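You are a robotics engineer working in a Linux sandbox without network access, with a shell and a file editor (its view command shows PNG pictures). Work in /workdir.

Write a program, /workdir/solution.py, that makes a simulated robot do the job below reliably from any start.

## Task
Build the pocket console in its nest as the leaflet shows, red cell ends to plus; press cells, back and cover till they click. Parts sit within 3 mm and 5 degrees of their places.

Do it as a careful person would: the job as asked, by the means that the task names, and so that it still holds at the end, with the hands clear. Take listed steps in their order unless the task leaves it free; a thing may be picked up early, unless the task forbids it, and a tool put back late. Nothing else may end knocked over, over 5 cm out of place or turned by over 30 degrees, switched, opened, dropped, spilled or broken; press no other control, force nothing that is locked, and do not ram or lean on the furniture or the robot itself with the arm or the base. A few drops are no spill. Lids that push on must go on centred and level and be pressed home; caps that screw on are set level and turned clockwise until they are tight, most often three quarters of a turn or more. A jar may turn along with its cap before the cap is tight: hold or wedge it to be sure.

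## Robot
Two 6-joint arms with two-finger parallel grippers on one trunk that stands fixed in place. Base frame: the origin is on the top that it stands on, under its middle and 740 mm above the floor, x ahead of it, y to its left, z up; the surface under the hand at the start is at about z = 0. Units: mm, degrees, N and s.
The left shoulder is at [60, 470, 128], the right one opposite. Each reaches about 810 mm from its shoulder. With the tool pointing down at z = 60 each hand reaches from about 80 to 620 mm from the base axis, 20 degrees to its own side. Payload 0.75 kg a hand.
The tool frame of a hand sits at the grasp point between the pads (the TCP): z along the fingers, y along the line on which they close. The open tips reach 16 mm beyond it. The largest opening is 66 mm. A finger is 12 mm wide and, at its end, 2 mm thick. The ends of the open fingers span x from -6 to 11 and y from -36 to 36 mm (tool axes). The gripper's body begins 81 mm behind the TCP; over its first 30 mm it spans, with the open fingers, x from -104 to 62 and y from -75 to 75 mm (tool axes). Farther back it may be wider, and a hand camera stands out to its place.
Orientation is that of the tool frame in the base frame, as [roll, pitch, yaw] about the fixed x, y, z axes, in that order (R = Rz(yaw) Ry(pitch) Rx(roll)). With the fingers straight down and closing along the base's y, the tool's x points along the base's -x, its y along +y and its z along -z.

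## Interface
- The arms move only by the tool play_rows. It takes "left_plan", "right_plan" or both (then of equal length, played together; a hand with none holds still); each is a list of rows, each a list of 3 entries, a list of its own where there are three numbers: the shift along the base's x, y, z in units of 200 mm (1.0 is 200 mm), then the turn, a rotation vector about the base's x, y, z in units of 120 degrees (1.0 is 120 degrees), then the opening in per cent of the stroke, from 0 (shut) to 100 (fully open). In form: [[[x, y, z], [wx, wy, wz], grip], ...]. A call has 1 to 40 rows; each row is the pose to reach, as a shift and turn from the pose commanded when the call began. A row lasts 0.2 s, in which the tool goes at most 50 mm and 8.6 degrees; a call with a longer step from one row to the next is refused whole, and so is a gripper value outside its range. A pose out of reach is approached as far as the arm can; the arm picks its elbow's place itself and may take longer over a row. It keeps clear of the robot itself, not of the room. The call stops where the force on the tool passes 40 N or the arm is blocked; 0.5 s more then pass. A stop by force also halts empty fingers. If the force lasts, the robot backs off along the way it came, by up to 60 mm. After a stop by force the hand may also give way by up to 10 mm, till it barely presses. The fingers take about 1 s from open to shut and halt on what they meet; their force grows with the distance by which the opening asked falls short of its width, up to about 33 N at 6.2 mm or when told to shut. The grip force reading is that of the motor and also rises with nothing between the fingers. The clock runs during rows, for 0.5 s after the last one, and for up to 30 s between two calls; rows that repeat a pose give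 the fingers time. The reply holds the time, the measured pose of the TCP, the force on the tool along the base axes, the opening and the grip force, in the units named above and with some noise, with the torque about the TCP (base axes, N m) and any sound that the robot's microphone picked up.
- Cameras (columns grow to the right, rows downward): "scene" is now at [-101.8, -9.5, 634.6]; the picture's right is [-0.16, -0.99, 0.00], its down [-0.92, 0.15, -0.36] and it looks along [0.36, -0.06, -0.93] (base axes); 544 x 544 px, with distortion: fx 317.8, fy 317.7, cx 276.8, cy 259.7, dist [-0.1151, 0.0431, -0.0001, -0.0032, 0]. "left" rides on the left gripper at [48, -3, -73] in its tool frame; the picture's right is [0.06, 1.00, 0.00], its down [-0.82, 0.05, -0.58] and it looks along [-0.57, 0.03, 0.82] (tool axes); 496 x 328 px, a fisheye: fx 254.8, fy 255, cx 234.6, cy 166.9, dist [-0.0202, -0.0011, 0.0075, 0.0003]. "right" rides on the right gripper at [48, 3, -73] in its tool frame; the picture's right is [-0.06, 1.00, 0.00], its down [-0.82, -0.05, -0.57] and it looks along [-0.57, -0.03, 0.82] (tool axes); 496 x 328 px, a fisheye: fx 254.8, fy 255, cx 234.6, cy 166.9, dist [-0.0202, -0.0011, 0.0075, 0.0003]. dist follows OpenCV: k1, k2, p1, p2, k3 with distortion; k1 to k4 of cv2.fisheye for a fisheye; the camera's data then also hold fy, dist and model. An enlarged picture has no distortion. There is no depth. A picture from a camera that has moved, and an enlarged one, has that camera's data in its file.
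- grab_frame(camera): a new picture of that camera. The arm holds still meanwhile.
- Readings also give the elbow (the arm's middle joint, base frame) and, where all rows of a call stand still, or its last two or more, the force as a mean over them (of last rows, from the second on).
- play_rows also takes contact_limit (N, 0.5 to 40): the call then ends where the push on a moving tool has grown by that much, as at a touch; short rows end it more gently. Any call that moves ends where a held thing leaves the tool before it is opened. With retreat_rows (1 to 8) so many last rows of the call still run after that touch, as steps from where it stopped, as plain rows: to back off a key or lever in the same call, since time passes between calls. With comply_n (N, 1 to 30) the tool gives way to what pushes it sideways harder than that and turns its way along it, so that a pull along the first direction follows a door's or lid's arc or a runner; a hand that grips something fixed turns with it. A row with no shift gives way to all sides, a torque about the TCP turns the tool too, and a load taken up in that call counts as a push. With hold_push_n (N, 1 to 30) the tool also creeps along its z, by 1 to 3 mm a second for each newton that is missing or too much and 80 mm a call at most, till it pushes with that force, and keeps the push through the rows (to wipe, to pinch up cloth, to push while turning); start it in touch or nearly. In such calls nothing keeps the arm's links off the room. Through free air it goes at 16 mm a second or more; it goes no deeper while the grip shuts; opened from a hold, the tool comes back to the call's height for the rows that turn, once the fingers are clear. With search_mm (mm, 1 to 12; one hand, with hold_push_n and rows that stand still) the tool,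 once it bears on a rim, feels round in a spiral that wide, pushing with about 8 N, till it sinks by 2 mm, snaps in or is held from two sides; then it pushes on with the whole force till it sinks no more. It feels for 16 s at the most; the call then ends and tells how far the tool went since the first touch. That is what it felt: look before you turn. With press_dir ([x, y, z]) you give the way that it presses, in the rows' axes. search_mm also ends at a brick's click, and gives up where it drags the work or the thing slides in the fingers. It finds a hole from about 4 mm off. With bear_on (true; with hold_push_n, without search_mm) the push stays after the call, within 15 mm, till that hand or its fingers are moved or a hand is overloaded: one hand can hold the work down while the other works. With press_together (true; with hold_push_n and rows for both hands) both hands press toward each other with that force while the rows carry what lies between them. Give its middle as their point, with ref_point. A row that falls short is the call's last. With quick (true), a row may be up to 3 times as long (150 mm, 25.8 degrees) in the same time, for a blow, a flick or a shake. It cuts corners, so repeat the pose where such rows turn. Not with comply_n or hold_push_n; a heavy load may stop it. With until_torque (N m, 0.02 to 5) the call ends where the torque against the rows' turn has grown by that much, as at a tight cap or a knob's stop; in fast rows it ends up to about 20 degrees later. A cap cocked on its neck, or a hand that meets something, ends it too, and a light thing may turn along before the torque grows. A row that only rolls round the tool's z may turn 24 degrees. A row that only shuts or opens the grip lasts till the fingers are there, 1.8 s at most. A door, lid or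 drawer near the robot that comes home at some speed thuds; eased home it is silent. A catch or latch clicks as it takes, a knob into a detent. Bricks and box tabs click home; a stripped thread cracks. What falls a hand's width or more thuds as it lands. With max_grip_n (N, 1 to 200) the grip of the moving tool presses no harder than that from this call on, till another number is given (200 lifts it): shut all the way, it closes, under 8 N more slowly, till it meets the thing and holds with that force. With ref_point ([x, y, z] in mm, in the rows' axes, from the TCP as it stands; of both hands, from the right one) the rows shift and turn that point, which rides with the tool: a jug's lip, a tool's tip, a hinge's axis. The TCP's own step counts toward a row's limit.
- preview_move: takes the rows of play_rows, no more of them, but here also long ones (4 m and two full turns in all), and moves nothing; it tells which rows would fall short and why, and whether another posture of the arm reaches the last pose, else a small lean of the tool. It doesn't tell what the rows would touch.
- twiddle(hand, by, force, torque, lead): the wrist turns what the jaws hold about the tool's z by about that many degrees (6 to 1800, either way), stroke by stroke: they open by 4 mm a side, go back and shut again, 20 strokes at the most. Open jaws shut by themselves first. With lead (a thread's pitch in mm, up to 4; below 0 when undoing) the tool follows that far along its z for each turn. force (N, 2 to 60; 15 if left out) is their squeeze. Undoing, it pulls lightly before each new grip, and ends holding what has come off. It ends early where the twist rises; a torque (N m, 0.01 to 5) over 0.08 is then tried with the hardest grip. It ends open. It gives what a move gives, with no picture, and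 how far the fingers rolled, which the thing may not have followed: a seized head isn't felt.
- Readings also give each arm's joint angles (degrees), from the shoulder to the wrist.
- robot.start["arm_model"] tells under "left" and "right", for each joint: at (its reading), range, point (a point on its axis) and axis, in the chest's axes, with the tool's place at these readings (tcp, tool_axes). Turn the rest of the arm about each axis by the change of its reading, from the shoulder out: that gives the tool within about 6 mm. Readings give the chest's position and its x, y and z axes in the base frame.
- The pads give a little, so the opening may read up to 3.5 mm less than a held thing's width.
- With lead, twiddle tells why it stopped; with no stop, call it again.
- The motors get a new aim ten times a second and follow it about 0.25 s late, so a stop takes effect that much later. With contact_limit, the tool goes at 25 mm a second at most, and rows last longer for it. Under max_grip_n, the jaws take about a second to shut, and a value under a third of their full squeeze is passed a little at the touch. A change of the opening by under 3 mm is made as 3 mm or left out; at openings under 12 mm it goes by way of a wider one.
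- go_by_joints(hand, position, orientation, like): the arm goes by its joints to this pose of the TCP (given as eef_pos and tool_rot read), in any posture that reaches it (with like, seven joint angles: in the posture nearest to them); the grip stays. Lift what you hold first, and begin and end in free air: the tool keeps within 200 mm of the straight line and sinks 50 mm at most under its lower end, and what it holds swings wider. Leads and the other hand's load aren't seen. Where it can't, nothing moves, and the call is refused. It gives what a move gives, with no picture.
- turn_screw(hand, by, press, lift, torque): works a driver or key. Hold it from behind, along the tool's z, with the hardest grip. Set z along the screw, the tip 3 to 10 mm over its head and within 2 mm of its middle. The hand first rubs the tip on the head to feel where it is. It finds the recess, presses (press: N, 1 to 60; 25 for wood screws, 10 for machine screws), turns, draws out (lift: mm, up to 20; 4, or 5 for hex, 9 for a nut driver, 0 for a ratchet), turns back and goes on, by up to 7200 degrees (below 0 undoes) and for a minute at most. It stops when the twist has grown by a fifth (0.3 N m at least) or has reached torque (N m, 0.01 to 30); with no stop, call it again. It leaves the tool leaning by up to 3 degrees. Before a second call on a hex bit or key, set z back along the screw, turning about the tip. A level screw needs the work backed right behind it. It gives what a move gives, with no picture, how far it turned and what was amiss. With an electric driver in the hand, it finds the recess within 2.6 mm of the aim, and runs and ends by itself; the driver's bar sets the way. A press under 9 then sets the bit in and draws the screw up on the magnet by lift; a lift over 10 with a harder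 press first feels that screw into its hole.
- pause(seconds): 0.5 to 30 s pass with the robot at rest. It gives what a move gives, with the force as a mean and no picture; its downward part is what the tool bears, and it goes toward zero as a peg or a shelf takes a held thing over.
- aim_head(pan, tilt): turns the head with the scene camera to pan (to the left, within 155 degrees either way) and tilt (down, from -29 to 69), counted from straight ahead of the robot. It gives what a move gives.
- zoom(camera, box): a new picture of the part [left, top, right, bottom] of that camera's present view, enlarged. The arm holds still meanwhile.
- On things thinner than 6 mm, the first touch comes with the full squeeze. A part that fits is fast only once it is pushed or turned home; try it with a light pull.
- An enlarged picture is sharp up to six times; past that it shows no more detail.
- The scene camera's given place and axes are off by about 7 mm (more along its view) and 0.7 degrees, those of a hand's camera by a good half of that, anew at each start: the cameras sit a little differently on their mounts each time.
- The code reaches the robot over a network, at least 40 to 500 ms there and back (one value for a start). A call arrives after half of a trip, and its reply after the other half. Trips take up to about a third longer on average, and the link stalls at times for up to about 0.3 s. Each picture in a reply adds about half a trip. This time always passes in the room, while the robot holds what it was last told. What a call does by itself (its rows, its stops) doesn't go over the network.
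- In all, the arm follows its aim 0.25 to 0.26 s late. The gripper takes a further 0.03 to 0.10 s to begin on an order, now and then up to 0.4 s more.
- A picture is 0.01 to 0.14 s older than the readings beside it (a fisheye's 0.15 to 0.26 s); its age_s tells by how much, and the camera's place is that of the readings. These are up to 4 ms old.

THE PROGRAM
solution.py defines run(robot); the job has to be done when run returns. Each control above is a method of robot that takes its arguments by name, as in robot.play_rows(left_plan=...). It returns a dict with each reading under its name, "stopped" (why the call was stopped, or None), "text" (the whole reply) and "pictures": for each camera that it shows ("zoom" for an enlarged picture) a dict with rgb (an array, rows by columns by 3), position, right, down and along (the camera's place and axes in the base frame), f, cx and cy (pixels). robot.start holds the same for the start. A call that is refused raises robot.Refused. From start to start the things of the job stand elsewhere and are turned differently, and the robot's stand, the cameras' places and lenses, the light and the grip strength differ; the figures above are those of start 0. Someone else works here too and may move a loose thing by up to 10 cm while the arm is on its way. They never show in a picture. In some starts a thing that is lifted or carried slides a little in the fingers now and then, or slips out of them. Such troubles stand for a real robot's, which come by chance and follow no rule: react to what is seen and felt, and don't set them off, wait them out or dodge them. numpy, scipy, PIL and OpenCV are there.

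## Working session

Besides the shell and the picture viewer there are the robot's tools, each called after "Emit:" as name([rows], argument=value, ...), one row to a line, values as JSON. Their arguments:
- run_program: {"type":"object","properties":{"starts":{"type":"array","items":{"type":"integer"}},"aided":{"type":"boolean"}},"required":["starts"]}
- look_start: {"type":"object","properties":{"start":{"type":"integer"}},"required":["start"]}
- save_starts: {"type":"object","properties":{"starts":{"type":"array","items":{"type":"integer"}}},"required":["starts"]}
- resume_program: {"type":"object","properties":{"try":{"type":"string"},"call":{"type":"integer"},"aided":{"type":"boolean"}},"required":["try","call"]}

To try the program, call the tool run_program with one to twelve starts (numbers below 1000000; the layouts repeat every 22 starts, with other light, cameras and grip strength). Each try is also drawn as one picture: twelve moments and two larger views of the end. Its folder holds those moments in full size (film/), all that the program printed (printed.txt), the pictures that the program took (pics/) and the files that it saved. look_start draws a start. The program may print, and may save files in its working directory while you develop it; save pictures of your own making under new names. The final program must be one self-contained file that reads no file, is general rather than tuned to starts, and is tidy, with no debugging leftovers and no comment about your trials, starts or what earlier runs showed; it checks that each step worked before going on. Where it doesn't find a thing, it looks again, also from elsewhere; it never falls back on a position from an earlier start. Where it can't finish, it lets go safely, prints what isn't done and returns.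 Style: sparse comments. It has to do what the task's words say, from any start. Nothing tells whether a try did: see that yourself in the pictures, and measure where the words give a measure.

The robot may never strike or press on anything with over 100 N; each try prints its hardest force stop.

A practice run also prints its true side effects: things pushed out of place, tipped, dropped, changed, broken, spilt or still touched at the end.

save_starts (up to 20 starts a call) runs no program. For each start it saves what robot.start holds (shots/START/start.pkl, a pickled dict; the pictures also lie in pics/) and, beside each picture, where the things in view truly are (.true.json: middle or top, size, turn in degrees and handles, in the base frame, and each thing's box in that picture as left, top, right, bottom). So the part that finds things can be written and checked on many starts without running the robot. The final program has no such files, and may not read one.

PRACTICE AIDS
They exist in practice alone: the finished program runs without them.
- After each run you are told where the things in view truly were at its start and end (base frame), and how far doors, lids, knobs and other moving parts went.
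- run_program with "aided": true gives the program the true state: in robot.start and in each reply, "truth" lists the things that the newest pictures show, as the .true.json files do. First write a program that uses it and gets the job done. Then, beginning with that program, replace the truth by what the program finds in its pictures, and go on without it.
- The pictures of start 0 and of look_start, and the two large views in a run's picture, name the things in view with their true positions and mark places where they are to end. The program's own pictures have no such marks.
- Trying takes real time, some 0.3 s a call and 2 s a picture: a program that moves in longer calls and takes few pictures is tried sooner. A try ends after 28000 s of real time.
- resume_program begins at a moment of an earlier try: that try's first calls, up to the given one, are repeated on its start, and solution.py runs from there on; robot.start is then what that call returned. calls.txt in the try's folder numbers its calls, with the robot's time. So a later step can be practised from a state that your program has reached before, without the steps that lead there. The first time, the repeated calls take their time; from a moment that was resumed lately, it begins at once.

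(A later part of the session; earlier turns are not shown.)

```bash
cd /workdir && ls && wc -l src/*.py && ls runs | tail -20
```

```text
_all.py
an1.py
an2.py
an3.py
an4.py
an5.py
an6.py
an7.py
an8.py
an_map.py
ba.py
bench.pkl
bn.py
board.pkl
bres0.pkl
bres1.pkl
build.sh
c184.pkl
carries.pkl
cross_views.pkl
dev.py
dev2.py
e.py
ed.py
exp
face.pkl
face3.pkl
ff.pkl
fing.pkl
hb.py
k187.pkl
keys.pkl
kin.pkl
kin1.py
kin2.py
kin3.py
kp.pkl
lg.sh
loose.pkl
m.py
m_board.py
m_board2.py
m_face.py
m_face2.py
m_face3.py
m_fing.py
m_fing2.py
m_fing3.py
m_keys.py
m_keys2.py
m_keys3.py
m_loose.py
m_loose2.py
m_old.py
mkbench.py
mock.py
mock0.txt
mock5.txt
mock8.txt
mockrun
mont.py
o0.txt
o1.txt
o2.txt
o3.txt
pics
runs
selfcol.pkl
selfcol2.pkl
shots
sits.py
sm.sh
snap
snaps.py
solution.py
src
start0
t.py
t1.py
t10.py
t11.py
t12.py
t13.py
t14.py
t15.py
t16.py
t17.py
t18.py
t19.py
t2.py
t20.py
t21.py
t22.py
t23.py
t24.py
t25.py
t26.py
t27.py
t28.py
t29.py
t3.py
t4.py
t5.py
t6.py
t7.py
t8.py
t9.py
tc1.py
tc2.py
tc3.py
track.py
tune_cross.py
v
    91 src/a_geom.py
    40 src/b_kin.py
    51 src/c_cam.py
   316 src/d_shape.py
    81 src/d_tint.py
   180 src/e_models.py
   103 src/e_pose.py
   447 src/f_arm.py
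   307 src/g_bench.py
   117 src/h_parts.py
   147 src/i_plan.py
   312 src/j_job.py
  2192 total
033_start176
033_start177
033_start179
033_start181
033_start182
033_start183
033_start184
033_start187
033_start189
033_start191
033_start196
033_start197
034_start187
035_start187
036_start187
037_start176
038_start176
039_start176
040_start176
041_start184
```

```bash
cd /workdir && cat src/j_job.py
```

```text
# ---------------------------------------------------------------- the job

TRIES, FLUSH = 12, 1.8


class Builder(Planner):
    @property
    def clicked(self):
        return self.robot.clicks > 0

    def pick(self, arm, part):
        def hand(back):
            return part.T @ local @ shift(z=-back)

        part.known = False
        by_foot = np.linalg.norm((part.middle - arm.base)[:2]) < 160  # the robot lets narrow jaws come nearer to it
        if by_foot:
            self.park(arm)
        arm.set_opening(max(grip.width for grip in part.grips) + 8 if by_foot else 66)
        grip, local, opening = self.choose_grasp(arm, part)
        arm.opening = min(arm.opening, opening + 14 * (self.room_for(hand(24), opening + 14, self.bodies(part)) > 2))
        self.travel(arm, hand(24))
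        self.glance(arm, part.middle)
        part.misses.append(hand(0))
        found = self.measure(self.close_up(arm, part), part, (6, 6, 0.25, 1, 1, 6))
        if found is None:
            raise Trouble(f"the {part.name} is not where it was")
        part.put(part.on, found)
        arm.opening = min(66, opening)
        arm.move(hand(13))
        arm.align(hand(0), 1.0)
        arm.creep(hand(6), (0.6, 1.5), 5.0)
        left = arm.guide(hand(0), pace=2.0)
        if left > 1.0:
            raise Trouble(f"the fingers did not get round the {part.name}")
        if left < -0.9:
            arm.creep(hand(0), (0.8, 0.7), tries=4)
        arm.squeeze = part.squeeze
        arm.set_opening(0)
        if not -4 < arm.width - grip.width < 2:
            arm.set_opening(opening)
            raise Trouble(f"the {part.name} was not gripped")
        on, start = part.on, arm.T
        part.put(arm, part.T)
        part.local[1, 3] -= apply(part.local, grip.centre)[1]
        part.misses.pop()
        arm.load, arm.span, arm.hold = part, grip.width, part.local
        self.look_in_hand(arm)
        arm.guide(shift(z=5) @ arm.T, 5, 2.5)
        if isinstance(on, Part) and not self.stays(arm, on):
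            arm.guide(start, 5)
            self.let_go(arm, on)
            part.pressed = 0
            raise Trouble(f"the {part.name} is wedged in the {on.name}")
        arm.move(shift(z=17) @ arm.T)

    def stays(self, arm, part):
        found = self.measure(self.close_up(arm, part), part, (1.5, 1.5, 1.5, 2, 2, 1))
        return found is not None and np.linalg.norm(gap(part.T, found)[:3]) < 2

    def look_in_hand(self, arm):
        """Measures the load; it is taken to sit as deep in the fingers as before, unless it has clearly slid."""
        part, axes = arm.load, arm.T[:3, :3]
        if arm.width < arm.span - 4.5:
            raise Trouble(f"the {part.name} has slipped out")
        view, centre = self.close_up(arm, part), shift(*part.shape.middle)
        free = self.measure(view, part, (3, 0.6, 3, 3, 12, 6), None, axes)
        if free is None:
            return False
        part.put(arm, free)
        slid = gap(arm.hold @ centre, part.local @ centre)
        if abs(slid[2]) > (2.6 if part.axis == 1 else 1.3) or abs(slid[4]) > 7:
            arm.hold = part.local
        firm = self.measure(view, part, (3, 0.4, 0.2, 2, 2, 6), arm.T @ arm.hold, axes)
        part.put(arm, free if firm is None else firm)
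        return True

    def let_go(self, arm, on):
        part, arm.load = arm.load, None
        part.put(on, part.T)
        bodies, span = self.bodies(part), round(arm.span)
        spares = (spare for spare in (12, 9, 7, 5) if self.room_for(arm.T, span + spare, bodies) > 0.3)
        arm.set_opening(span + next(spares, 3))
        arm.creep(arm.T @ shift(z=-7), (1.0, 2.5), 2.0, 8)
        arm.move(arm.T @ shift(z=-18))

    def set_down(self, arm):
        part = arm.load
        for _ in range(2):
            rest = self.resting(arm, part, part.local, arm.span)
            if rest is None:
                raise Trouble(f"there is no place to lay the {part.name} down")
            self.travel(arm, shift(z=16) @ rest @ inv(part.local))
            if self.glance(arm, rest[:3, 3]):
                break
            self.look_round()
        else:
            raise Trouble(f"the {arm.tray.name} is not made out")
        arm.move(shift(z=7) @ rest @ inv(part.local))
        arm.guide(rest @ inv(part.local), 1.0, 2.0)
        self.let_go(arm, arm.tray)

    def sight_base(self, arm, part):
        base = part.base
        seen = self.glance(arm, apply(base.T, part.seat[:3, 3]))
        if isinstance(base, Part):
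            found = self.measure(self.close_up(arm, base), base, (1.5, 1.5, 0.3, 0.5, 0.5, 1))
            seen = found is not None
            if seen:
                base.put(base.on, found)
        if not seen:
            raise Trouble(f"the {base.name} is not made out")

    def seat(self, arm, seat):
        """Lowers the held part into its seat and lets go of it."""
        def hand(up):
            return shift(z=up) @ part.base.T @ seat @ inv(part.local)

        part = arm.load
        large, rim = part.shape.size > 60, part.entry
        for side in (-55, 55) if large else (0,):
            self.travel(arm, shift(side) @ hand(rim + 14))
            self.sight_base(arm, part)
        self.look_in_hand(arm)
        self.travel(arm, hand(rim + 7))
        for peck in range(7):
            aside = turn(z=137 * peck) @ [0.5 * (peck > 1), 0, 0, 1]
            arm.align(hand(0), min(1.0, 20 / part.shape.size))
            arm.creep(hand(rim + 3), (0.7, 1.0))
            if part.name != "board":  # it hides the whole face
                self.sight_base(arm, part)
            if not self.look_in_hand(arm):
                raise Trouble(f"the {part.name} is not made out in the hand")
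            arm.align(hand(0), min(1.5, 30 / part.shape.size))
            arm.creep(shift(*aside[:3]) @ hand(rim + 2), (0.25, 0.8))
            left = part.drop + arm.guide(shift(*aside[:3]) @ hand(part.drop), rim - 0.8 - part.drop)
            if left < np.clip(rim - 2, 1.2, 2.5) + part.drop / 2 + part.proud:
                return self.let_go(arm, part.base)
            arm.guide(hand(max(left, rim) + 2.5), max(left, rim) + 2.5, 2.0)
        raise Trouble(f"the {part.name} does not go into its seat")

    def inspect(self, arm, part):
        """Looks at a part's seat from two sides; tells how far the part is off to the side and how high it stands."""
        middle, views = apply(part.base.T @ part.seat, part.shape.middle), []
        arm.opening, lengthwise = 66, part.axis == 1 or part.shaky
        for slant in (10, 40):
            now = heading(arm.T @ DOWN)
            order = sorted(YAWS, key=lambda yaw: (lengthwise and abs(yaw) != 90, abs(wrap(yaw - now))))
            self.view_from(arm, middle, 105 + 1.3 * part.shape.size, order, slant)
            self.glance(arm, middle)
            views.append(arm.picture(middle, part.shape.size + 8))
        goal, centre = part.base.T @ part.seat, shift(*part.shape.middle)
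        seated, spread = part.like(goal, part.T), (3, 3, 3, 6, 6, 0.1 if part.pitch else 6)
        tilts = (0, -25, -10, 10, 25) if part.shaky else (0,)
        guesses = [part.T, seated] + [nudge(seated @ centre, np.r_[0, 0, 1.5, 0, a, 0]) @ inv(centre) for a in tilts]
        found = max((fit(views, part.shape, T, self.around(part), 2.0, spread, slack=0.1) for T in guesses),
                    key=lambda f: f.evidence)
        part.known = found.score > GOOD - 0.1
        if not part.known:
            return np.inf, np.inf
        part.put(part.base, part.like(found.T, part.T))
        miss = gap(goal @ centre, part.like(found.T, goal) @ centre)
        return np.linalg.norm(miss[:2]), max(miss[2], np.linalg.norm(miss[3:]) * max(1.0, part.shape.size / 40) / 3)

    def press(self, arm, part):
        """Presses on a part with the fingertips, harder till it clicks, a little toward its low end and its seat."""
        part.pressed += 1
        aside = gap(part.T, part.base.T @ part.seat)[:2]
        way = np.r_[np.clip(4 * part.T[:2, 2] + 0.3 * (aside - np.clip(aside, -0.6, 0.6)), -0.4, 0.4), -1]
        for grip in part.presses:
            hands = [part.T @ grip.hand(side) for side in grip.sides]
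            hand = min(hands, key=lambda T: self.swing(arm, T) if self.reachable(arm, T, -2) else np.inf)
            arm.opening = grip.width
            self.travel(arm, shift(z=10) @ hand)
            arm.creep(shift(z=2.5) @ hand, (0.6, 1.0))
            arm.guide(shift(z=-part.proud - 1) @ hand, 8)
            spot = arm.T
            with suppress(Trouble):  # the robot's own stop on force ends the hardest press
                for count in range(12):
                    if (count < 3 or not self.clicked) and np.linalg.norm(arm.left(spot)[:2]) < 3:
                        arm.push(way)
            arm.move(shift(z=20) @ arm.T)
            if self.clicked:
                return

    def recover(self):
        """Gets the hand that was at work clear after a mishap, and lays down what it still holds."""
        arm, part = self.busy, self.busy.load
        if not part and arm.opening == 0:
            arm.opening = min(66, round(arm.width) + 6)
        arm.send([arm.command] * 3)
        if part and arm.width < arm.span - 4.5:
            arm.load, middle = None, part.middle
            fall = middle[2] - self.level(middle, part) - part.shape.middle[2]
            part.put(self.nearest(middle), shift(z=-fall) @ part.T)
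        if arm.T[2, 3] < 90:
            arm.move(arm.above(arm.T, 25) if arm.load else arm.above(arm.T @ shift(z=-12), 15))
        arm.regain()
        if arm.load:
            self.set_down(arm)

    def attempt(self, part):
        """Takes a part a step nearer to being fitted; tells whether it is."""
        def placed():
            return aside < (3.0 if part.presses else 2.0) and high < FLUSH + part.proud

        if not part.known:
            self.locate(part)
        arm = self.arm_for(part, part.middle)
        self.take_turn(arm)
        near = np.linalg.norm(gap(part.base.T @ part.seat, part.T)[:3]) < 7
        aside, high = self.inspect(arm, part) if near else (np.inf, np.inf)
        if not (near and part.presses):
            self.robot.clicks = 0
        if part.known and not self.clicked and (part.pressed > 2 or not placed()):
            self.pick(arm, part)
            seating = self.look_in_hand(arm) and self.seating(arm, part, part.local, arm.span)
            if not seating:
                self.set_down(arm)
                return False
            part.pressed = self.robot.clicks = 0
            self.seat(arm, seating[1])
            aside, high = self.inspect(arm, part)
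        if not part.presses:
            return placed()
        if part.known and (high > FLUSH - 0.3 if self.clicked else placed()):
            self.press(arm, part)
            aside, high = self.inspect(arm, part)
        return self.clicked and max(aside, high) < 3.3 + (part.pressed > 1)

    def fit_in(self, part):
        reason, upset, tries = f"the {part.name} does not stay in its seat", False, 0
        while tries < TRIES:
            tries += 1 if part.on else 3
            try:
                if upset:
                    self.recover()
                    self.look_round()
                upset = False
                if self.attempt(part):
                    return
            except (Trouble, self.robot.Refused) as trouble:
                reason, upset = str(trouble), True
        raise Trouble(reason)

    def take_stock(self):
        self.park(self.left)
        self.park(self.right)
        for fixture in (self.face, self.keys, self.boards):
            for pan in (self.head.pan, 20, -20, 0):
                self.head.aim(pan)
                if self.find_fixture(fixture):
                    break
            else:
                raise Trouble(f"the {fixture.name} was not found")
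        for part in reversed(self.parts):
            if not part.known:
                with suppress(Trouble):
                    self.locate(part)

    def absorb(self, *parts):
        """From now on these parts count as one piece with the face."""
        poses = {part: inv(self.face.T) @ part.T for part in parts}
        self.face.shape = Shape(self.face.shape.solids
                                + [solid.moved(T) for part, T in poses.items() for solid in part.shape.solids])
        for part in self.parts:
            if part in poses:
                part.on = None
            elif part.base in poses:
                part.base, part.seat = self.face, poses[part.base] @ part.seat

    def finish(self, part):
        if part.name == "board":
            for other in self.parts:
                if other.shaky:
                    self.fit_in(other)
        self.robot.clicks = 0
        self.fit_in(part)
        if part.name == "near cell":
            self.absorb(part.base, *[cell for cell in self.parts if cell.base is part.base])
        if part.name == "back":
            part.local = nudge(part.seat, gap(part.seat, part.like(part.local, part.seat)) * [1, 1, 0, 0, 0, 1])
            self.absorb(part)

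    def withdraw(self):
        """Frees the hands and takes them out of the way."""
        arm = self.busy
        for _ in range(3):
            with suppress(Trouble, self.robot.Refused):
                if arm.load or arm.T[2, 3] < 90:
                    self.recover()
                self.park(self.left)
                return self.park(self.right)
        with suppress(Trouble, self.robot.Refused):
            if arm.load:
                arm.guide(shift(z=-arm.T[2, 3]) @ arm.T, pace=3.0)
                self.let_go(arm, self.nearest(arm.load.middle))


def run(robot):
    builder = Builder(Listener(robot))
    todo = list(builder.parts)
    try:
        builder.take_stock()
        while todo:
            builder.finish(todo[0])
            todo.pop(0)
    except (Trouble, robot.Refused) as trouble:
        print(f"Stopped because {trouble}. Not fitted: {', '.join(part.name for part in todo)}.")
    builder.withdraw()
```

```bash
cd /workdir && cat src/g_bench.py src/h_parts.py src/i_plan.py
```

```text
# ---------------------------------------------------------------- the things on the bench

class Fixture:
    """A tray, or the face in its nest; the calibration keeps its place."""

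    def __init__(self, name, calibration, shape, under=None):
        self.name, self.calibration, self.shape, self.under = name, calibration, shape, under

    @staticmethod
    def posed(place):
        return shift(*place[:3]) @ turn(z=place[3])

    @property
    def T(self):
        return self.posed(self.calibration.of(self))


class Part:
    """A loose part; it is on a fixture, another part or a hand, or on nothing while its place is unknown.

    It goes from its home on a tray to its seat on a base, and meets that seat's rim at the entry height.
    turns is the order of its symmetry about z, and axis the one that it is round about, if any.
    pitch is the hand's lean at which its camera sees enough of the part.
    drop is the last bit that it slides in by itself, and proud how high it may stand till it is pressed home.
    A shaky part can topple in its seat as long as the board is not over it.
    """

    def __init__(self, name, shape, tray, home, base, seat, entry, grips, presses=(), turns=1, axis=None, pitch=0,
                 squeeze=24.0, drop=0.0, proud=0.0, shaky=False):
        self.name, self.shape, self.tray, self.base, self.seat, self.entry = name, shape, tray, base, seat, entry
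        self.grips, self.presses, self.turns, self.axis = grips, presses, turns, axis
        self.pitch, self.squeeze, self.drop, self.proud, self.shaky = pitch, squeeze, drop, proud, shaky
        self.on, self.local = (None, None) if home is None else (tray, shift(*home))
        self.home, self.known, self.sought, self.pressed, self.misses = self.local, home is not None, 0, 0, []
        self.points = np.vstack([skin(solid, max(1.2, shape.size / 25)) for solid in shape.solids])

    @property
    def T(self):
        return self.on.T @ self.local

    @property
    def middle(self):
        return apply(self.T, self.shape.middle)

    def put(self, on, T):
        self.on, self.local = on, inv(on.T) @ T

    def like(self, T, other):
        """Of the poses that look the same as T, the one turned most like the other."""
        if self.axis is not None:
            return pose(T[:3, 3], between(other[:3, self.axis], T[:3, self.axis]) @ other[:3, :3])
        return max((T @ turn(z=360 * k / self.turns) for k in range(self.turns)),
                   key=lambda same: np.trace(same[:3, :3].T @ other[:3, :3]))


class Grip:
    """Jaws closing to a width on a band at a height, their ends reaching past it by the bite; or from end to end."""

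    def __init__(self, width, height, bite=0.0, sides=range(0, 360, 15), endwise=False, x=0.0, y=0.0):
        self.width, self.bite, self.sides, self.endwise, self.centre = width, bite, sides, endwise, (x, y, height)

    def hand(self, side, pitch=0.0):
        tip = turn(x=np.sign(pitch) * 90) if self.endwise else turn(y=pitch)
        return shift(*self.centre) @ turn(z=side) @ tip @ shift(z=-self.bite) @ DOWN

    def pitches(self):
        sizes = np.array([90] if self.endwise else [0, 10, 20, 26, 32, 38, 45, 60, 75, 90, 105, 120, 135, 142, 150])
        return np.unique([sizes, -sizes])


def parts_list(face, keys, boards):
    """The parts in the leaflet's order."""
    across_x, across_y = (-90, 90), (0, 180)
    key_grips = [Grip(12.6, 8.5, 1.6), Grip(12.6, 9.6, 1.4), Grip(12.6, 6.6, 1.2), Grip(11, 5.5, 1.5, endwise=True)]
    board = Part("board", board_shape(), boards, (2, 0, 14.4), face, shift(z=33.3), 3.9,
                 [Grip(49.4, 7, 1.5, across_y, x=x) for x in (13, -13)])
    back = Part("back", back_shape(), boards, (76, 0, 4), face, shift(z=WALL), 3,
                [Grip(57.8, 10, 2, across_x, y=y) for y in (0, 53, -53)],
                [Grip(49, 16.6, 0, across_x), Grip(40, 16.6, 0, across_x, y=45), Grip(40, 16.6, 0, across_x, y=-45)],
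                turns=2, proud=2.5)
    return [
        Part("speaker", speaker_shape(), keys, None, face, shift(-16, 47, FLOOR), 2.6,
             [Grip(12, 6.7, 1.3), Grip(18, 2.4, 1.3), Grip(8.1, 4, 1.5, endwise=True)], axis=2),
        Part("screen", screen_shape(), keys, (52, 46, 10), face, shift(z=FLOOR), 3.8,
             [Grip(49.5, 4.2, 1.7, across_y), Grip(39.5, 4.2, 1.7, across_x)]),
        *[Part(name, round_key_shape(paint), keys, None, face, shift(x, y, 16.8), 5.3, key_grips, axis=2, drop=2)
          for name, paint, x, y in (("teal key", TEAL, 9, 42), ("orange key", ORANGE, 1, 57))],
        Part("cross key", cross_key_shape(), keys, None, face, shift(-3, -50, 16.95), 5.2,
             [Grip(25, 9.4, 1.5), Grip(25, 8.2, 1.6), Grip(11, 5.5, 1.5, endwise=True)], turns=4, pitch=-20, drop=1),
        *[Part(name, shoulder_key_shape(), keys, (-50.5, home, 10), face, shift(27.55, seat, FLOOR), 9.9,
               [Grip(7.75, 6.5, 1.7, across_x), Grip(21.2, 4.7, 0.5, across_y, x=3),
                Grip(25.8, 4.7, 1.2, across_y, x=-2.5)], shaky=True)
          for name, home, seat in (("left shoulder key", 34, 52), ("right shoulder key", -30, -52))],
        Part("oval pad", oval_pad_shape(), keys, (-2, -58, 10), face, shift(5, 49.5, 25.3) @ turn(z=28.07), 2.6,
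             [Grip(14.7, 4.9, 1.4, across_x)], turns=2, squeeze=10),
        Part("round pad", round_pad_shape(), keys, (54, -60, 10), face, shift(-3, -50, 24.9), 2.8,
             [Grip(25.1, 5, 1.1)], turns=4, squeeze=10),
        board,
        *[Part(name, cell_shape(), boards, (home, -46, 14.2), board, shift(seat, 0, 7.3), 8.5,
               [Grip(10, 0, 2.0, across_x)], [Grip(14, 5, 0, across_y)], axis=1, proud=4.5)
          for name, home, seat in (("far cell", -56, 13), ("near cell", -88, -13))],
        back,
        Part("cover", cover_shape(), boards, (-72, 46, 11.6), back, shift(z=13.7), 3.1,
             [Grip(46.4, 5.7, 1.3, across_x), Grip(56.2, 5.7, 1.3, across_y)],
             [Grip(20, 7, 0, across_x)], turns=2, proud=2)]


GOOD = 0.62
YAWS = np.array([0, 30, -30, 60, -60, 90, -90, 120, -120, 150, -150, 180])


def vantage(point, distance, yaw, slant):
    """The hand's pose whose camera sees a point over the fingers, slant degrees from the upright."""
    T = turn(z=yaw) @ turn(y=20 - slant) @ DOWN
    seen = np.array([44, 0, -88]) + rot([0, -20, 0]) @ [0, 0, distance]
    return pose(point - T[:3, :3] @ seen, T[:3, :3])


class Bench:
    """What stands where, and how to get a hand there and look at it."""

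    def __init__(self, robot):
        self.robot, self.calibration = robot, Calibration()
        self.head = Head(robot, self.calibration)
        self.face = Fixture("face", self.calibration, face_shape(), nest_shape())
        self.keys = Fixture("key tray", self.calibration, key_tray_shape())
        self.boards = Fixture("board tray", self.calibration, board_tray_shape())
        self.left = Arm(robot, "left", self.calibration, self.boards)
        self.right = self.busy = Arm(robot, "right", self.calibration, self.keys)
        self.fixtures, self.parts = [], parts_list(self.face, self.keys, self.boards)

    def bodies(self, *without):
        known = [part for part in self.parts if self.ground(part) is not None]
        return ([TABLE, FEET] + [(fixture.under, fixture.T) for fixture in self.fixtures if fixture.under]
                + [(thing.shape, thing.T) for thing in self.fixtures + known if thing not in without])

    def clutter(self):
        return [POST, (CLUTTER, shift(*self.face.T[:3, 3]))] if self.face in self.fixtures else [POST]

    def ground(self, thing):
        """The fixture or hand that a thing rests on in the end."""
        while isinstance(thing, Part):
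            thing = thing.on
        return thing if isinstance(thing, Arm) or thing in self.fixtures else None

    def nearest(self, point):
        return min(self.fixtures, key=lambda f: (f.under or f.shape).clearance(apply(inv(f.T), [point]), 400))

    def level(self, point, *without):
        """The height of what lies under a point."""
        return 200 - cast(self.bodies(*without), np.r_[point[:2], 200], np.array([[0, 0, -1.0]]))[0][0]

    def hidden(self, point, part, arm, hand):
        """Whether something other than the part stands between a point and the camera of a hand so placed."""
        eye = (hand @ arm.camera)[:3, 3]
        return cast(self.bodies(part), eye, unit([point - eye]))[0][0] < np.linalg.norm(point - eye) - 15

    def clearance(self, points, bodies, within=4.0):
        return min(shape.clearance(apply(inv(T), points), within) for shape, T in bodies)

    def room_for(self, hand, width, bodies):
        """The gap that the fingers keep; the hand's bulk must keep 8 mm more."""
        fingers, bulk = hand_points(width)
        return min(self.clearance(apply(hand, fingers), bodies),
                   self.clearance(apply(hand, bulk), bodies + self.clutter(), 12) - 8)

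    # ---- moving

    def skyline(self, arm, poses):
        """The height of the tallest thing along a way."""
        line = np.vstack([np.linspace(A[:2, 3], B[:2, 3], 20) for A, B in zip(poses, poses[1:])])
        reach, tops = 45 + (arm.load.shape.size if arm.load else 0), [13.0]
        for shape, P in self.bodies(arm.load)[2:]:
            near = cdist(apply(P, shape.middles)[:, :2], line).min(1) < shape.radii + reach
            tops += [apply(P, np.r_[s.low, s.high])[:, 2].max() for s, n in zip(shape.solids, near) if n]
        return max(tops)

    def way(self, arm, T, *onward):
        """Joint readings that lead to a pose low over whatever stands between, if one can go on from there."""
        load = [apply(arm.load.local, arm.load.points)] if arm.load else []
        points = np.vstack([*hand_points(round(arm.width)), *load])
        bend, aisle = shift(45) @ blend(arm.T, T, 0.5), [shift(215 - P[0, 3]) @ P for P in (arm.T, T)]
        for floor, via in [*product((0, 70, 110, 160), ([], [bend], aisle[:1], aisle)), (110, [arm.stand_by])]:
            stops = [arm.T, *via, T]
            top = self.skyline(arm, stops)
            rises = [max(top + 8 - apply(P, points)[:, 2].min(), floor - P[2, 3]) for P in stops]
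            stops = [arm.above(P, rise) if rise > 1 else P for P, rise in zip(stops, rises)]
            with suppress(NoWay):
                path = arm.route(stops[int(rises[0] <= 1):] + [T] * int(rises[-1] > 1))
                hands = [arm.posed(q=q) for q in [arm.q] + path]
                aloft = [P for P in hands if min(np.linalg.norm(np.delete(gap(P, end), 2)) for end in (arm.T, T)) > 12]
                rooms = [self.room_for(P, round(arm.width), [TABLE, FEET]) for P in hands]
                if (all(apply(P, points)[:, 2].min() > top + 4 for P in aloft)
                        and min(rooms) > min(rooms[0], rooms[-1], 2) - 1
                        and arm.can_follow(path + arm.route(onward, path[-1]))):
                    return path
        return None

    def travel(self, arm, T):
        path = self.way(arm, T)
        if path is None:
            raise NoWay(f"the {arm.name} hand has no way to {np.round(T[:3, 3])}")
        arm.follow(path)
        if arm.lost:
            arm.regain()

    def park(self, arm):
        if np.linalg.norm(gap(arm.T, arm.stand_by)) > 30:
            self.travel(arm, arm.stand_by)

    def take_turn(self, arm):
        self.park(self.left if arm is self.right else self.right)
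        self.busy = arm
        if not arm.calibrated:
            self.calibrate(arm)

    def view_from(self, arm, point, distance, yaws, slant):
        """Goes to the first of the vantages that is free and in easy reach, and tells its yaw."""
        bodies = self.bodies(arm.load)
        for further, steeper in ((0, 0), (30, 0), (60, 0), (0, 20), (30, 20), (30, 35), (100, 0), (60, 35)):
            for yaw in yaws:
                T = vantage(point, distance + further, yaw, min(slant + steeper, 65))
                q = arm.solve(T)
                if q is not None and arm.leeway(q) > 8 and self.room_for(T, round(arm.width), bodies) > 3.9:
                    with suppress(NoWay):
                        self.travel(arm, T)
                        return yaw
        raise NoWay(f"the {arm.name} hand has no view of {np.round(point)}")

    # ---- fixtures

    def around(self, *without):
        bodies = self.bodies(*without)
        return lambda view: bodies + view.own

    def hunt(self, view, fixture, reach):
        """Fits a fixture that may be well off its expected place."""
        others, shape, best = self.around(fixture)(view), fixture.shape, Fit(fixture.T)
        sight, wide = unit(view.T[:3, 3] - fixture.T[:3, 3]), (20, 20, 20, 5, 5, 5)
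        for depth in (0, 8, -8, 16, -16):
            T = slide(view, shape, shift(*depth * sight) @ fixture.T, others, reach, (-6, -3, 0, 3, 6))[0]
            for span in (6, 3):
                moved = [(s, T @ inv(fixture.T) @ P) for s, P in others[2:-len(view.own) or None]]
                found = fit([view], shape, T, moved + view.own + [(TABLE[0], T)], span, wide)
                T = found.T
            best = max(best, found, key=lambda f: f.score * min(1, f.count / 60))
        return best

    def survey(self, eye, fixture, views=None, centre=None):
        """Measures a fixture, and with it the eye's own errors; tells whether it was made out."""
        views = views or [eye.picture()]
        doubt, found = self.calibration.doubt(eye, fixture), Fit(fixture.T)
        if doubt < 2:
            found = fit(views, fixture.shape, fixture.T, self.around(fixture), 1.5, (2, 2, 1.5, 1, 1, 1), centre=centre)
        if found.score < GOOD + 0.08:
            found = max(found, self.hunt(views[0], fixture, np.clip(3 * doubt, 10, 40)), key=lambda f: f.score)
        if found.score < GOOD or found.count < 40:
            return False
        if np.linalg.norm(gap(found.T, fixture.T)[:2]) > 2.5 + 4 * doubt:
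            self.calibration.enter(fixture, self.calibration.of(fixture), [20, 20, 0.3, 10])
        self.calibration.observe(eye, fixture, found)
        return True

    def overview(self, fixture):
        return self.head.picture(fixture.T[:3, 3] + [0, 0, 10], 1.15 * fixture.shape.size + 25)

    def find_fixture(self, fixture):
        """Searches the head's picture for a fixture; tells whether it was found."""
        if fixture in self.fixtures:
            self.fixtures.remove(fixture)
        group = [(shape, np.eye(4)) for shape in (fixture.shape, fixture.under) if shape]
        group += [(part.shape, part.local) for part in self.parts if part.on is fixture]
        sheet = Sheet(self.head.picture(), self.bodies(), np.array([160, 0, 10.0]), (180, 430), 3.0)
        self.fixtures.append(fixture)
        merit, yaw = sheet.merit(group, np.arange(-60, 61, 4))
        for spot in sheet.peaks(merit, fixture.shape.size, 3):
            self.calibration.enter(fixture, [*sheet.points[spot][:2], 0, yaw[spot]], [12, 12, 0.7, 3])
            if self.survey(self.head, fixture, [self.overview(fixture)]):
< truncated lines 281-306 >
...hand could not measure the {fixture.name}")
        arm.calibrated = True


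# ---------------------------------------------------------------- finding and measuring parts

class Finder(Bench):
    def arm_for(self, part, point):
        own, other = (self.left, self.right) if part.tray is self.boards else (self.right, self.left)
        return own if np.linalg.norm((point - own.base)[:2]) < 595 else other

    def glance(self, arm, point):
        """Checks the hand against the fixture next to a point; tells whether that was made out."""
        fixture = self.nearest(point)
        found = fit([arm.picture()], fixture.shape, fixture.T, self.around(fixture), 2.0, (2, 2, 1.5, 1, 1, 1),
                    centre=apply(inv(fixture.T), point))
        seen = found.score > GOOD - 0.1 and found.count > 40
        if seen:
            self.calibration.observe(arm, fixture, found)
        return seen

    def colours(self, view, part, middle, half, pitch):
        """A view laid out round a point, and how much each spot in it looks like the part."""
        sheet = Sheet(view, self.around(part)(view) + self.clutter(), middle, (half, half), pitch)
        yaws = [0] if part.axis == 2 or part.turns == 4 else np.arange(0, 360 / part.turns, 10)
        return sheet, sheet.merit([(part.shape, shift(*-part.shape.middle))], yaws)[0]

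    def spots(self, view, part, middle, half, pitch, count):
        sheet, merit = self.colours(view, part, middle, half, pitch)
        return [(merit[k], sheet.points[k]) for k in sheet.peaks(merit, part.shape.size + 3, count) if merit[k] > 0.1]

    def candidates(self, part, last):
        """Places where a part may be: near its last, as the head sees the bench, and as the hands do."""
        if last is not None:
            yield last
        origin, seen = part.tray.T[:3, 3] if last is None else last, []
        fixtures = sorted(self.fixtures, key=lambda fixture: np.linalg.norm(fixture.T[:3, 3] - origin))
        self.look_round()
        for fixture in fixtures:
            middle = fixture.T[:3, 3] + [0, 0, 20 if fixture is self.face else 10]
            seen += self.spots(self.head.picture(middle, 185), part, middle, 180, 1.2, 3)
        reach = 130 if last is None else 40
        seen.sort(key=lambda spot: 0.003 * max(0.0, np.linalg.norm(spot[1] - origin) - reach) - spot[0])
        yield from [point for _, point in seen[:5]]
        for fixture, (x, y) in product(fixtures, ((0, 0), (-60, -60), (60, -60), (60, 60), (-60, 60))):
            middle = fixture.T[:3, 3] + [x, y, 10]
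            arm = self.arm_for(part, middle)
            with suppress(NoWay):
                self.take_turn(arm)
                self.view_from(arm, middle, 220, YAWS + (180 if x < 0 else 0), 20)
                yield from [point for _, point in self.spots(arm.picture(), part, middle, 110, 1.0, 1)]

    def study(self, part, point):
        """Looks at a place from several sides, and takes note of the part if it is there."""
        arm, size = self.arm_for(part, point), part.shape.size
        self.take_turn(arm)
        arm.set_opening(66)
        relief = Relief(self.bodies(part), point, part)
        places, chance = relief.places(point)
        views, yaws, votes, distance = [], [], 0, 100 + 2 * size
        for slant in (15, 50, 50):
            order = sorted(YAWS - 70 * part.sought, key=lambda yaw: (
                self.hidden(point, part, arm, vantage(point, distance, yaw, slant)),
                -min([100] + [abs(wrap(yaw - other)) for other in yaws[1:]])))
            yaws.append(self.view_from(arm, point, distance, order, slant))
            self.glance(arm, point)
            half = 2 * size + (14 if views else 30)
            views.append(arm.picture(point, half))
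            sheet, merit = self.colours(views[-1], part, point, half, size / 14)
            votes = votes + sheet.behind(np.maximum(merit, 0), places) * chance
            point = places[votes.argmax()]
            if votes.max() < 0.04:
                return False
        found = recognise(views, relief, point, self.around(part))
        T = found.T
        sunk = self.clearance(apply(T, part.points), [(self.face.shape, self.face.T)]) < -1.5
        if found.score < GOOD - 0.04 or found.count < 80 or sunk:
            return False
        if part.axis == 1:
            T = part.like(T, turn(z=np.degrees(np.arctan2(-T[0, 1], T[1, 1]))))
        part.put(self.nearest(point), self.settled(part, T))
        part.known = True
        return True

    def settled(self, part, T):
        """The pose set right on the ground, if it is nearly so."""
        middle = apply(T, part.shape.middle)
        flat = shift(*middle) @ pose(R=between(T[:3, 2], [0, 0, 1.0])) @ shift(*-middle) @ T
        height = flat[2, 3] - self.level(middle, part)
        return shift(z=-height) @ flat if lean(T) < 3.5 and abs(height) < 0.8 else T

    def locate(self, part):
        last, empty = part.middle if self.ground(part) is not None else None, []
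        part.on = None
        for point in self.candidates(part, last):
            if all(np.linalg.norm((point - other)[:2]) > 12 for other in empty):
                with suppress(Trouble):
                    if self.study(part, point):
                        return
                    empty.append(point)
        part.sought += 1
        raise Trouble(f"the {part.name} was not found")

    def close_up(self, arm, part):
        return arm.picture(part.middle, part.shape.size + 9) if part.shape.size < 50 else arm.picture()

    def measure(self, view, part, spread, prior=None, axes=np.eye(3)):
        """The pose of a part that is about where it is thought to be; None if it is not made out there."""
        def refine(T):
            return fit([view], part.shape, T, around, 1.5, spread, part.T if prior is None else prior, axes)

        around = self.around(part)
        best = refine(part.T)
        if best.score < GOOD + 0.12:
            shifted = slide(view, part.shape, part.T, around(view), 5.0, (-6, 0, 6))[0]
            best = max(best, refine(shifted), key=lambda f: f.score)
        if part.pitch:
            best = max([best] + [refine(best.T @ turn(z=spin)) for spin in (-16, -8, 8, 16)], key=lambda f: f.evidence)
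        return part.like(best.T, part.T) if best.score > GOOD - 0.1 and best.count > 15 else None


# ---------------------------------------------------------------- handling

def cramp(room):
    """A cost that rises as the fingers' room shrinks."""
    return 4.0 / (min(room, 3.0) + 1.2) - 0.95


class Planner(Finder):
    def reachable(self, arm, hand, leeway=10.0, width=66):
        readings = [arm.solve(T) for T in (hand, hand @ shift(z=-25))]
        return all(q is not None and arm.leeway(q, width) > leeway for q in readings)

    def swing(self, arm, hand, width=66):
        """A small cost for hands that are tilted, turned far from the arm's own direction, or close to its foot."""
        q = arm.solve(hand)
        return (0.02 * slant(hand) + 0.002 * abs(q[5]) + 0.01 * max(0.0, abs(q[5]) - 140)
                + 0.012 * max(0.0, 16 - arm.leeway(q, width)) ** 2)

    def seating(self, arm, part, hold, width):
        """The cost and pose, on its base, of the best way to seat a part that is held so; or None."""
        best, bodies = None, self.bodies(part)
        if abs(hold[0, 3]) > 25 or part.pitch and abs(np.degrees(np.arcsin(hold[0, 2])) - part.pitch) > 7:
            return None
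        for spin in np.arange(0, 360, 15 if part.axis == 2 else 360 / part.turns):
            seat = part.seat @ turn(z=spin)
            hand = shift(z=0.5 + part.drop) @ part.base.T @ seat @ inv(hold)
            if slant(hand) < 29 and self.reachable(arm, hand):
                tight, wide = (self.room_for(hand, round(width) + spare, bodies) for spare in (3, 7))
                cost = self.swing(arm, hand) + cramp(max(tight, -1)) + 0.3 * cramp(max(wide, -0.5))
                if tight > -0.3 and (best is None or cost < best[0]):
                    best = cost, seat
        return best

    def floor_room(self, part, tray):
        """A function that tells how much room a part would have at a spot on a tray's floor."""
        raised = [(shape, T) for shape, T in self.bodies(part)[2:] if shape is not tray.shape]
        raised.append((Shape([solid for solid in tray.shape.solids if solid.middle[2] > 4]), tray.T))
        ball = np.vstack([np.c_[circle(0, 0, part.shape.size + 1, 12), np.full(12, 3.0)], [0, 0, 3]])
        return lambda spot: self.clearance(ball + spot, raised, 8.0)

    def ledges(self, tray, room):
        """Points on the upper edges of a tray's walls and stands with free floor before them, and the way to it."""
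        found, bounds = [], tray.shape.solids[0].high[:, :2].max(0)
        for solid in tray.shape.solids:
            if 9 < solid.high[0, 2] < 11:
                for a, b in zip(solid.high, np.roll(solid.high, -1, 0)):
                    out, count = unit(np.cross(b - a, [0, 0, 1])), int(np.linalg.norm(b - a) / 15)
                    out *= np.sign(out @ (a - solid.middle))
                    for point in np.linspace(a, b, 2 * count + 1)[1::2]:
                        floor = np.r_[(point + 14 * out)[:2], 4]
                        if np.all(np.abs(floor[:2]) < bounds) and room(apply(tray.T, floor)) > 2:
                            found.append((apply(tray.T, point), tray.T[:3, :3] @ out))
        return found

    def propped(self, R, point, out):
        """The speaker's pose, on its side, with the magnet's end on a ledge; let go of, it topples onto its face."""
        R = turn(z=np.degrees(np.arctan2(-out[1], -out[0]) - np.arctan2(R[1, 2], R[0, 2]))) @ R
        axis = R[:3, 2]
        end = 8 * axis + 6 * unit(axis * axis[2] - [0, 0, 1])
        return shift(*point - 1.7 * out - end + [0, 0, 1.7 * max(0.0, axis[2])]) @ R

    def resting(self, arm, part, hold, width):
        """The pose in which to let go of a held part on the hand's tray so that it ends most upright; or None."""
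        bodies, tray = self.bodies(part), arm.tray
        if part.home is not None and part.tray is tray:
            home = part.like(tray.T @ part.home, part.T)
            if slant(home @ inv(hold)) < 50 and self.reachable(arm, home @ inv(hold)):
                return home
        room = self.floor_room(part, tray)
        spots = sorted(apply(tray.T, lattice([0, 0, 4.0], (72, 72), 6.0).reshape(-1, 3)),
                       key=lambda spot: 0.02 * np.linalg.norm(spot - tray.T[:3, 3] - [20, 40, 0]) - room(spot))[:3]
        lacking = rotvec(pose(R=between(hold[:3, 2], [0, 0, -1.0])))
        for allowed in (50, 44, 38, 30, 20, 10, 0):
            R = DOWN @ pose(R=rot(unit(lacking) * min(np.linalg.norm(lacking), allowed)) @ hold[:3, :3])
            if part.name == "speaker" and 62 < lean(R) < 125:
                poses = [self.propped(R, *ledge) for ledge in self.ledges(tray, room)]
            else:
                low = [*apply(R, part.shape.middle)[:2], apply(R, part.points)[:, 2].min()]
                poses = [shift(*spot) @ turn(z=yaw) @ shift(*np.negative(low)) @ R for spot in spots for yaw in YAWS]
            options = []
            for T in poses:
                hand = T @ inv(hold)
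                if self.reachable(arm, hand):
                    gaps = self.room_for(hand, round(width) + 4, bodies)
                    if gaps > 0.3:
                        options.append((self.swing(arm, hand) + cramp(gaps), T))
            if options:
                return min(options, key=lambda option: option[0])[1]
        return None

    def prospect(self, arm, part, hold, width):
        """What a hold will cost once the part is lifted, and whether the part has to be laid down again."""
        seating = self.seating(arm, part, hold, width)
        if seating or lean(part.T) < 60:
            return (seating[0], False) if seating else (0.0, True)
        rest = self.resting(arm, part, hold, width)
        tilt = 180 if rest is None else lean(rest)
        return 0.06 * tilt + 2 * (tilt > 33), True

    def grasps(self, part):
        """Ways to take hold of a part, by the least that they can cost; askew or off the middle is a last resort."""
        options = []
        variants = [(1.5 * bool(skew or aside) + 0.05 * abs(skew) + 0.3 * abs(aside), turn(z=skew) @ shift(aside))
                    for skew in (0, -12, 12, -24, 24) for aside in (0, -2.5, 2.5)]
        for rank, grip in enumerate(part.grips):
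            for pitch in grip.pitches():
                fingers = apply(grip.hand(grip.sides[0], pitch), hand_points(grip.width + 1.0)[0])
                if part.shape.clearance(fingers, 1.0) < 0:
                    continue
                amiss = abs(pitch - part.pitch)
                detours = ((amiss > (5 if part.pitch else 27)) + 0.6 * (abs(pitch) > 62) + 0.6 * (abs(pitch) > 92)
                           + grip.endwise + (grip.centre[1] != 0))
                for side in grip.sides:
                    local = grip.hand(side, pitch)
                    tilt = slant(part.T @ local)
                    if tilt < 52:
                        least = 0.3 * rank + 0.03 * amiss + 0.02 * tilt + 4 * detours
                        options += [(least + extra, detours, grip, side, pitch, local @ V) for extra, V in variants]
        return sorted(options, key=lambda option: option[0])

    def choose_grasp(self, arm, part):
        """The grip, the hand's pose on the part and the opening that serve best."""
        bodies, prospects, best = self.bodies(part), {}, None
        for least, detours, grip, side, pitch, local in self.grasps(part):
            if best and least + 0.4 > best[0]:
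                break
            hand, width = part.T @ local, round(grip.width)
            if not self.reachable(arm, hand, -2, arm.opening):
                continue
            room, spare = max((self.room_for(hand, width + spare, bodies) * spare / 8, spare) for spare in (8, 4))
            if room < -0.8 or part.shape.clearance(apply(local, hand_points(width + spare)[0]), 1.0) < 1:
                continue
            key = grip, pitch, side if part.axis != 2 else 0
            if key not in prospects:
                prospects[key] = self.prospect(arm, part, inv(grip.hand(side, pitch)), grip.width)
            later, detour = prospects[key]
            cost = least + self.swing(arm, hand, arm.opening) - 0.02 * slant(hand) + cramp(room)
            cost += later + 4 * (detour and not detours) + 8 * (room < -0.3)
            cost += 3 * self.hidden(part.middle, part, arm, hand @ shift(z=-24))
            cost += sum(np.linalg.norm(gap(hand, other)) < 20 for other in part.misses)
            if (best is None or cost < best[0]) and self.way(arm, hand @ shift(z=-24), hand):
                best = cost, grip, local, width + spare
        if best is None:
            raise Trouble(f"there is no way to take hold of the {part.name}")
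        return best[1:]
```

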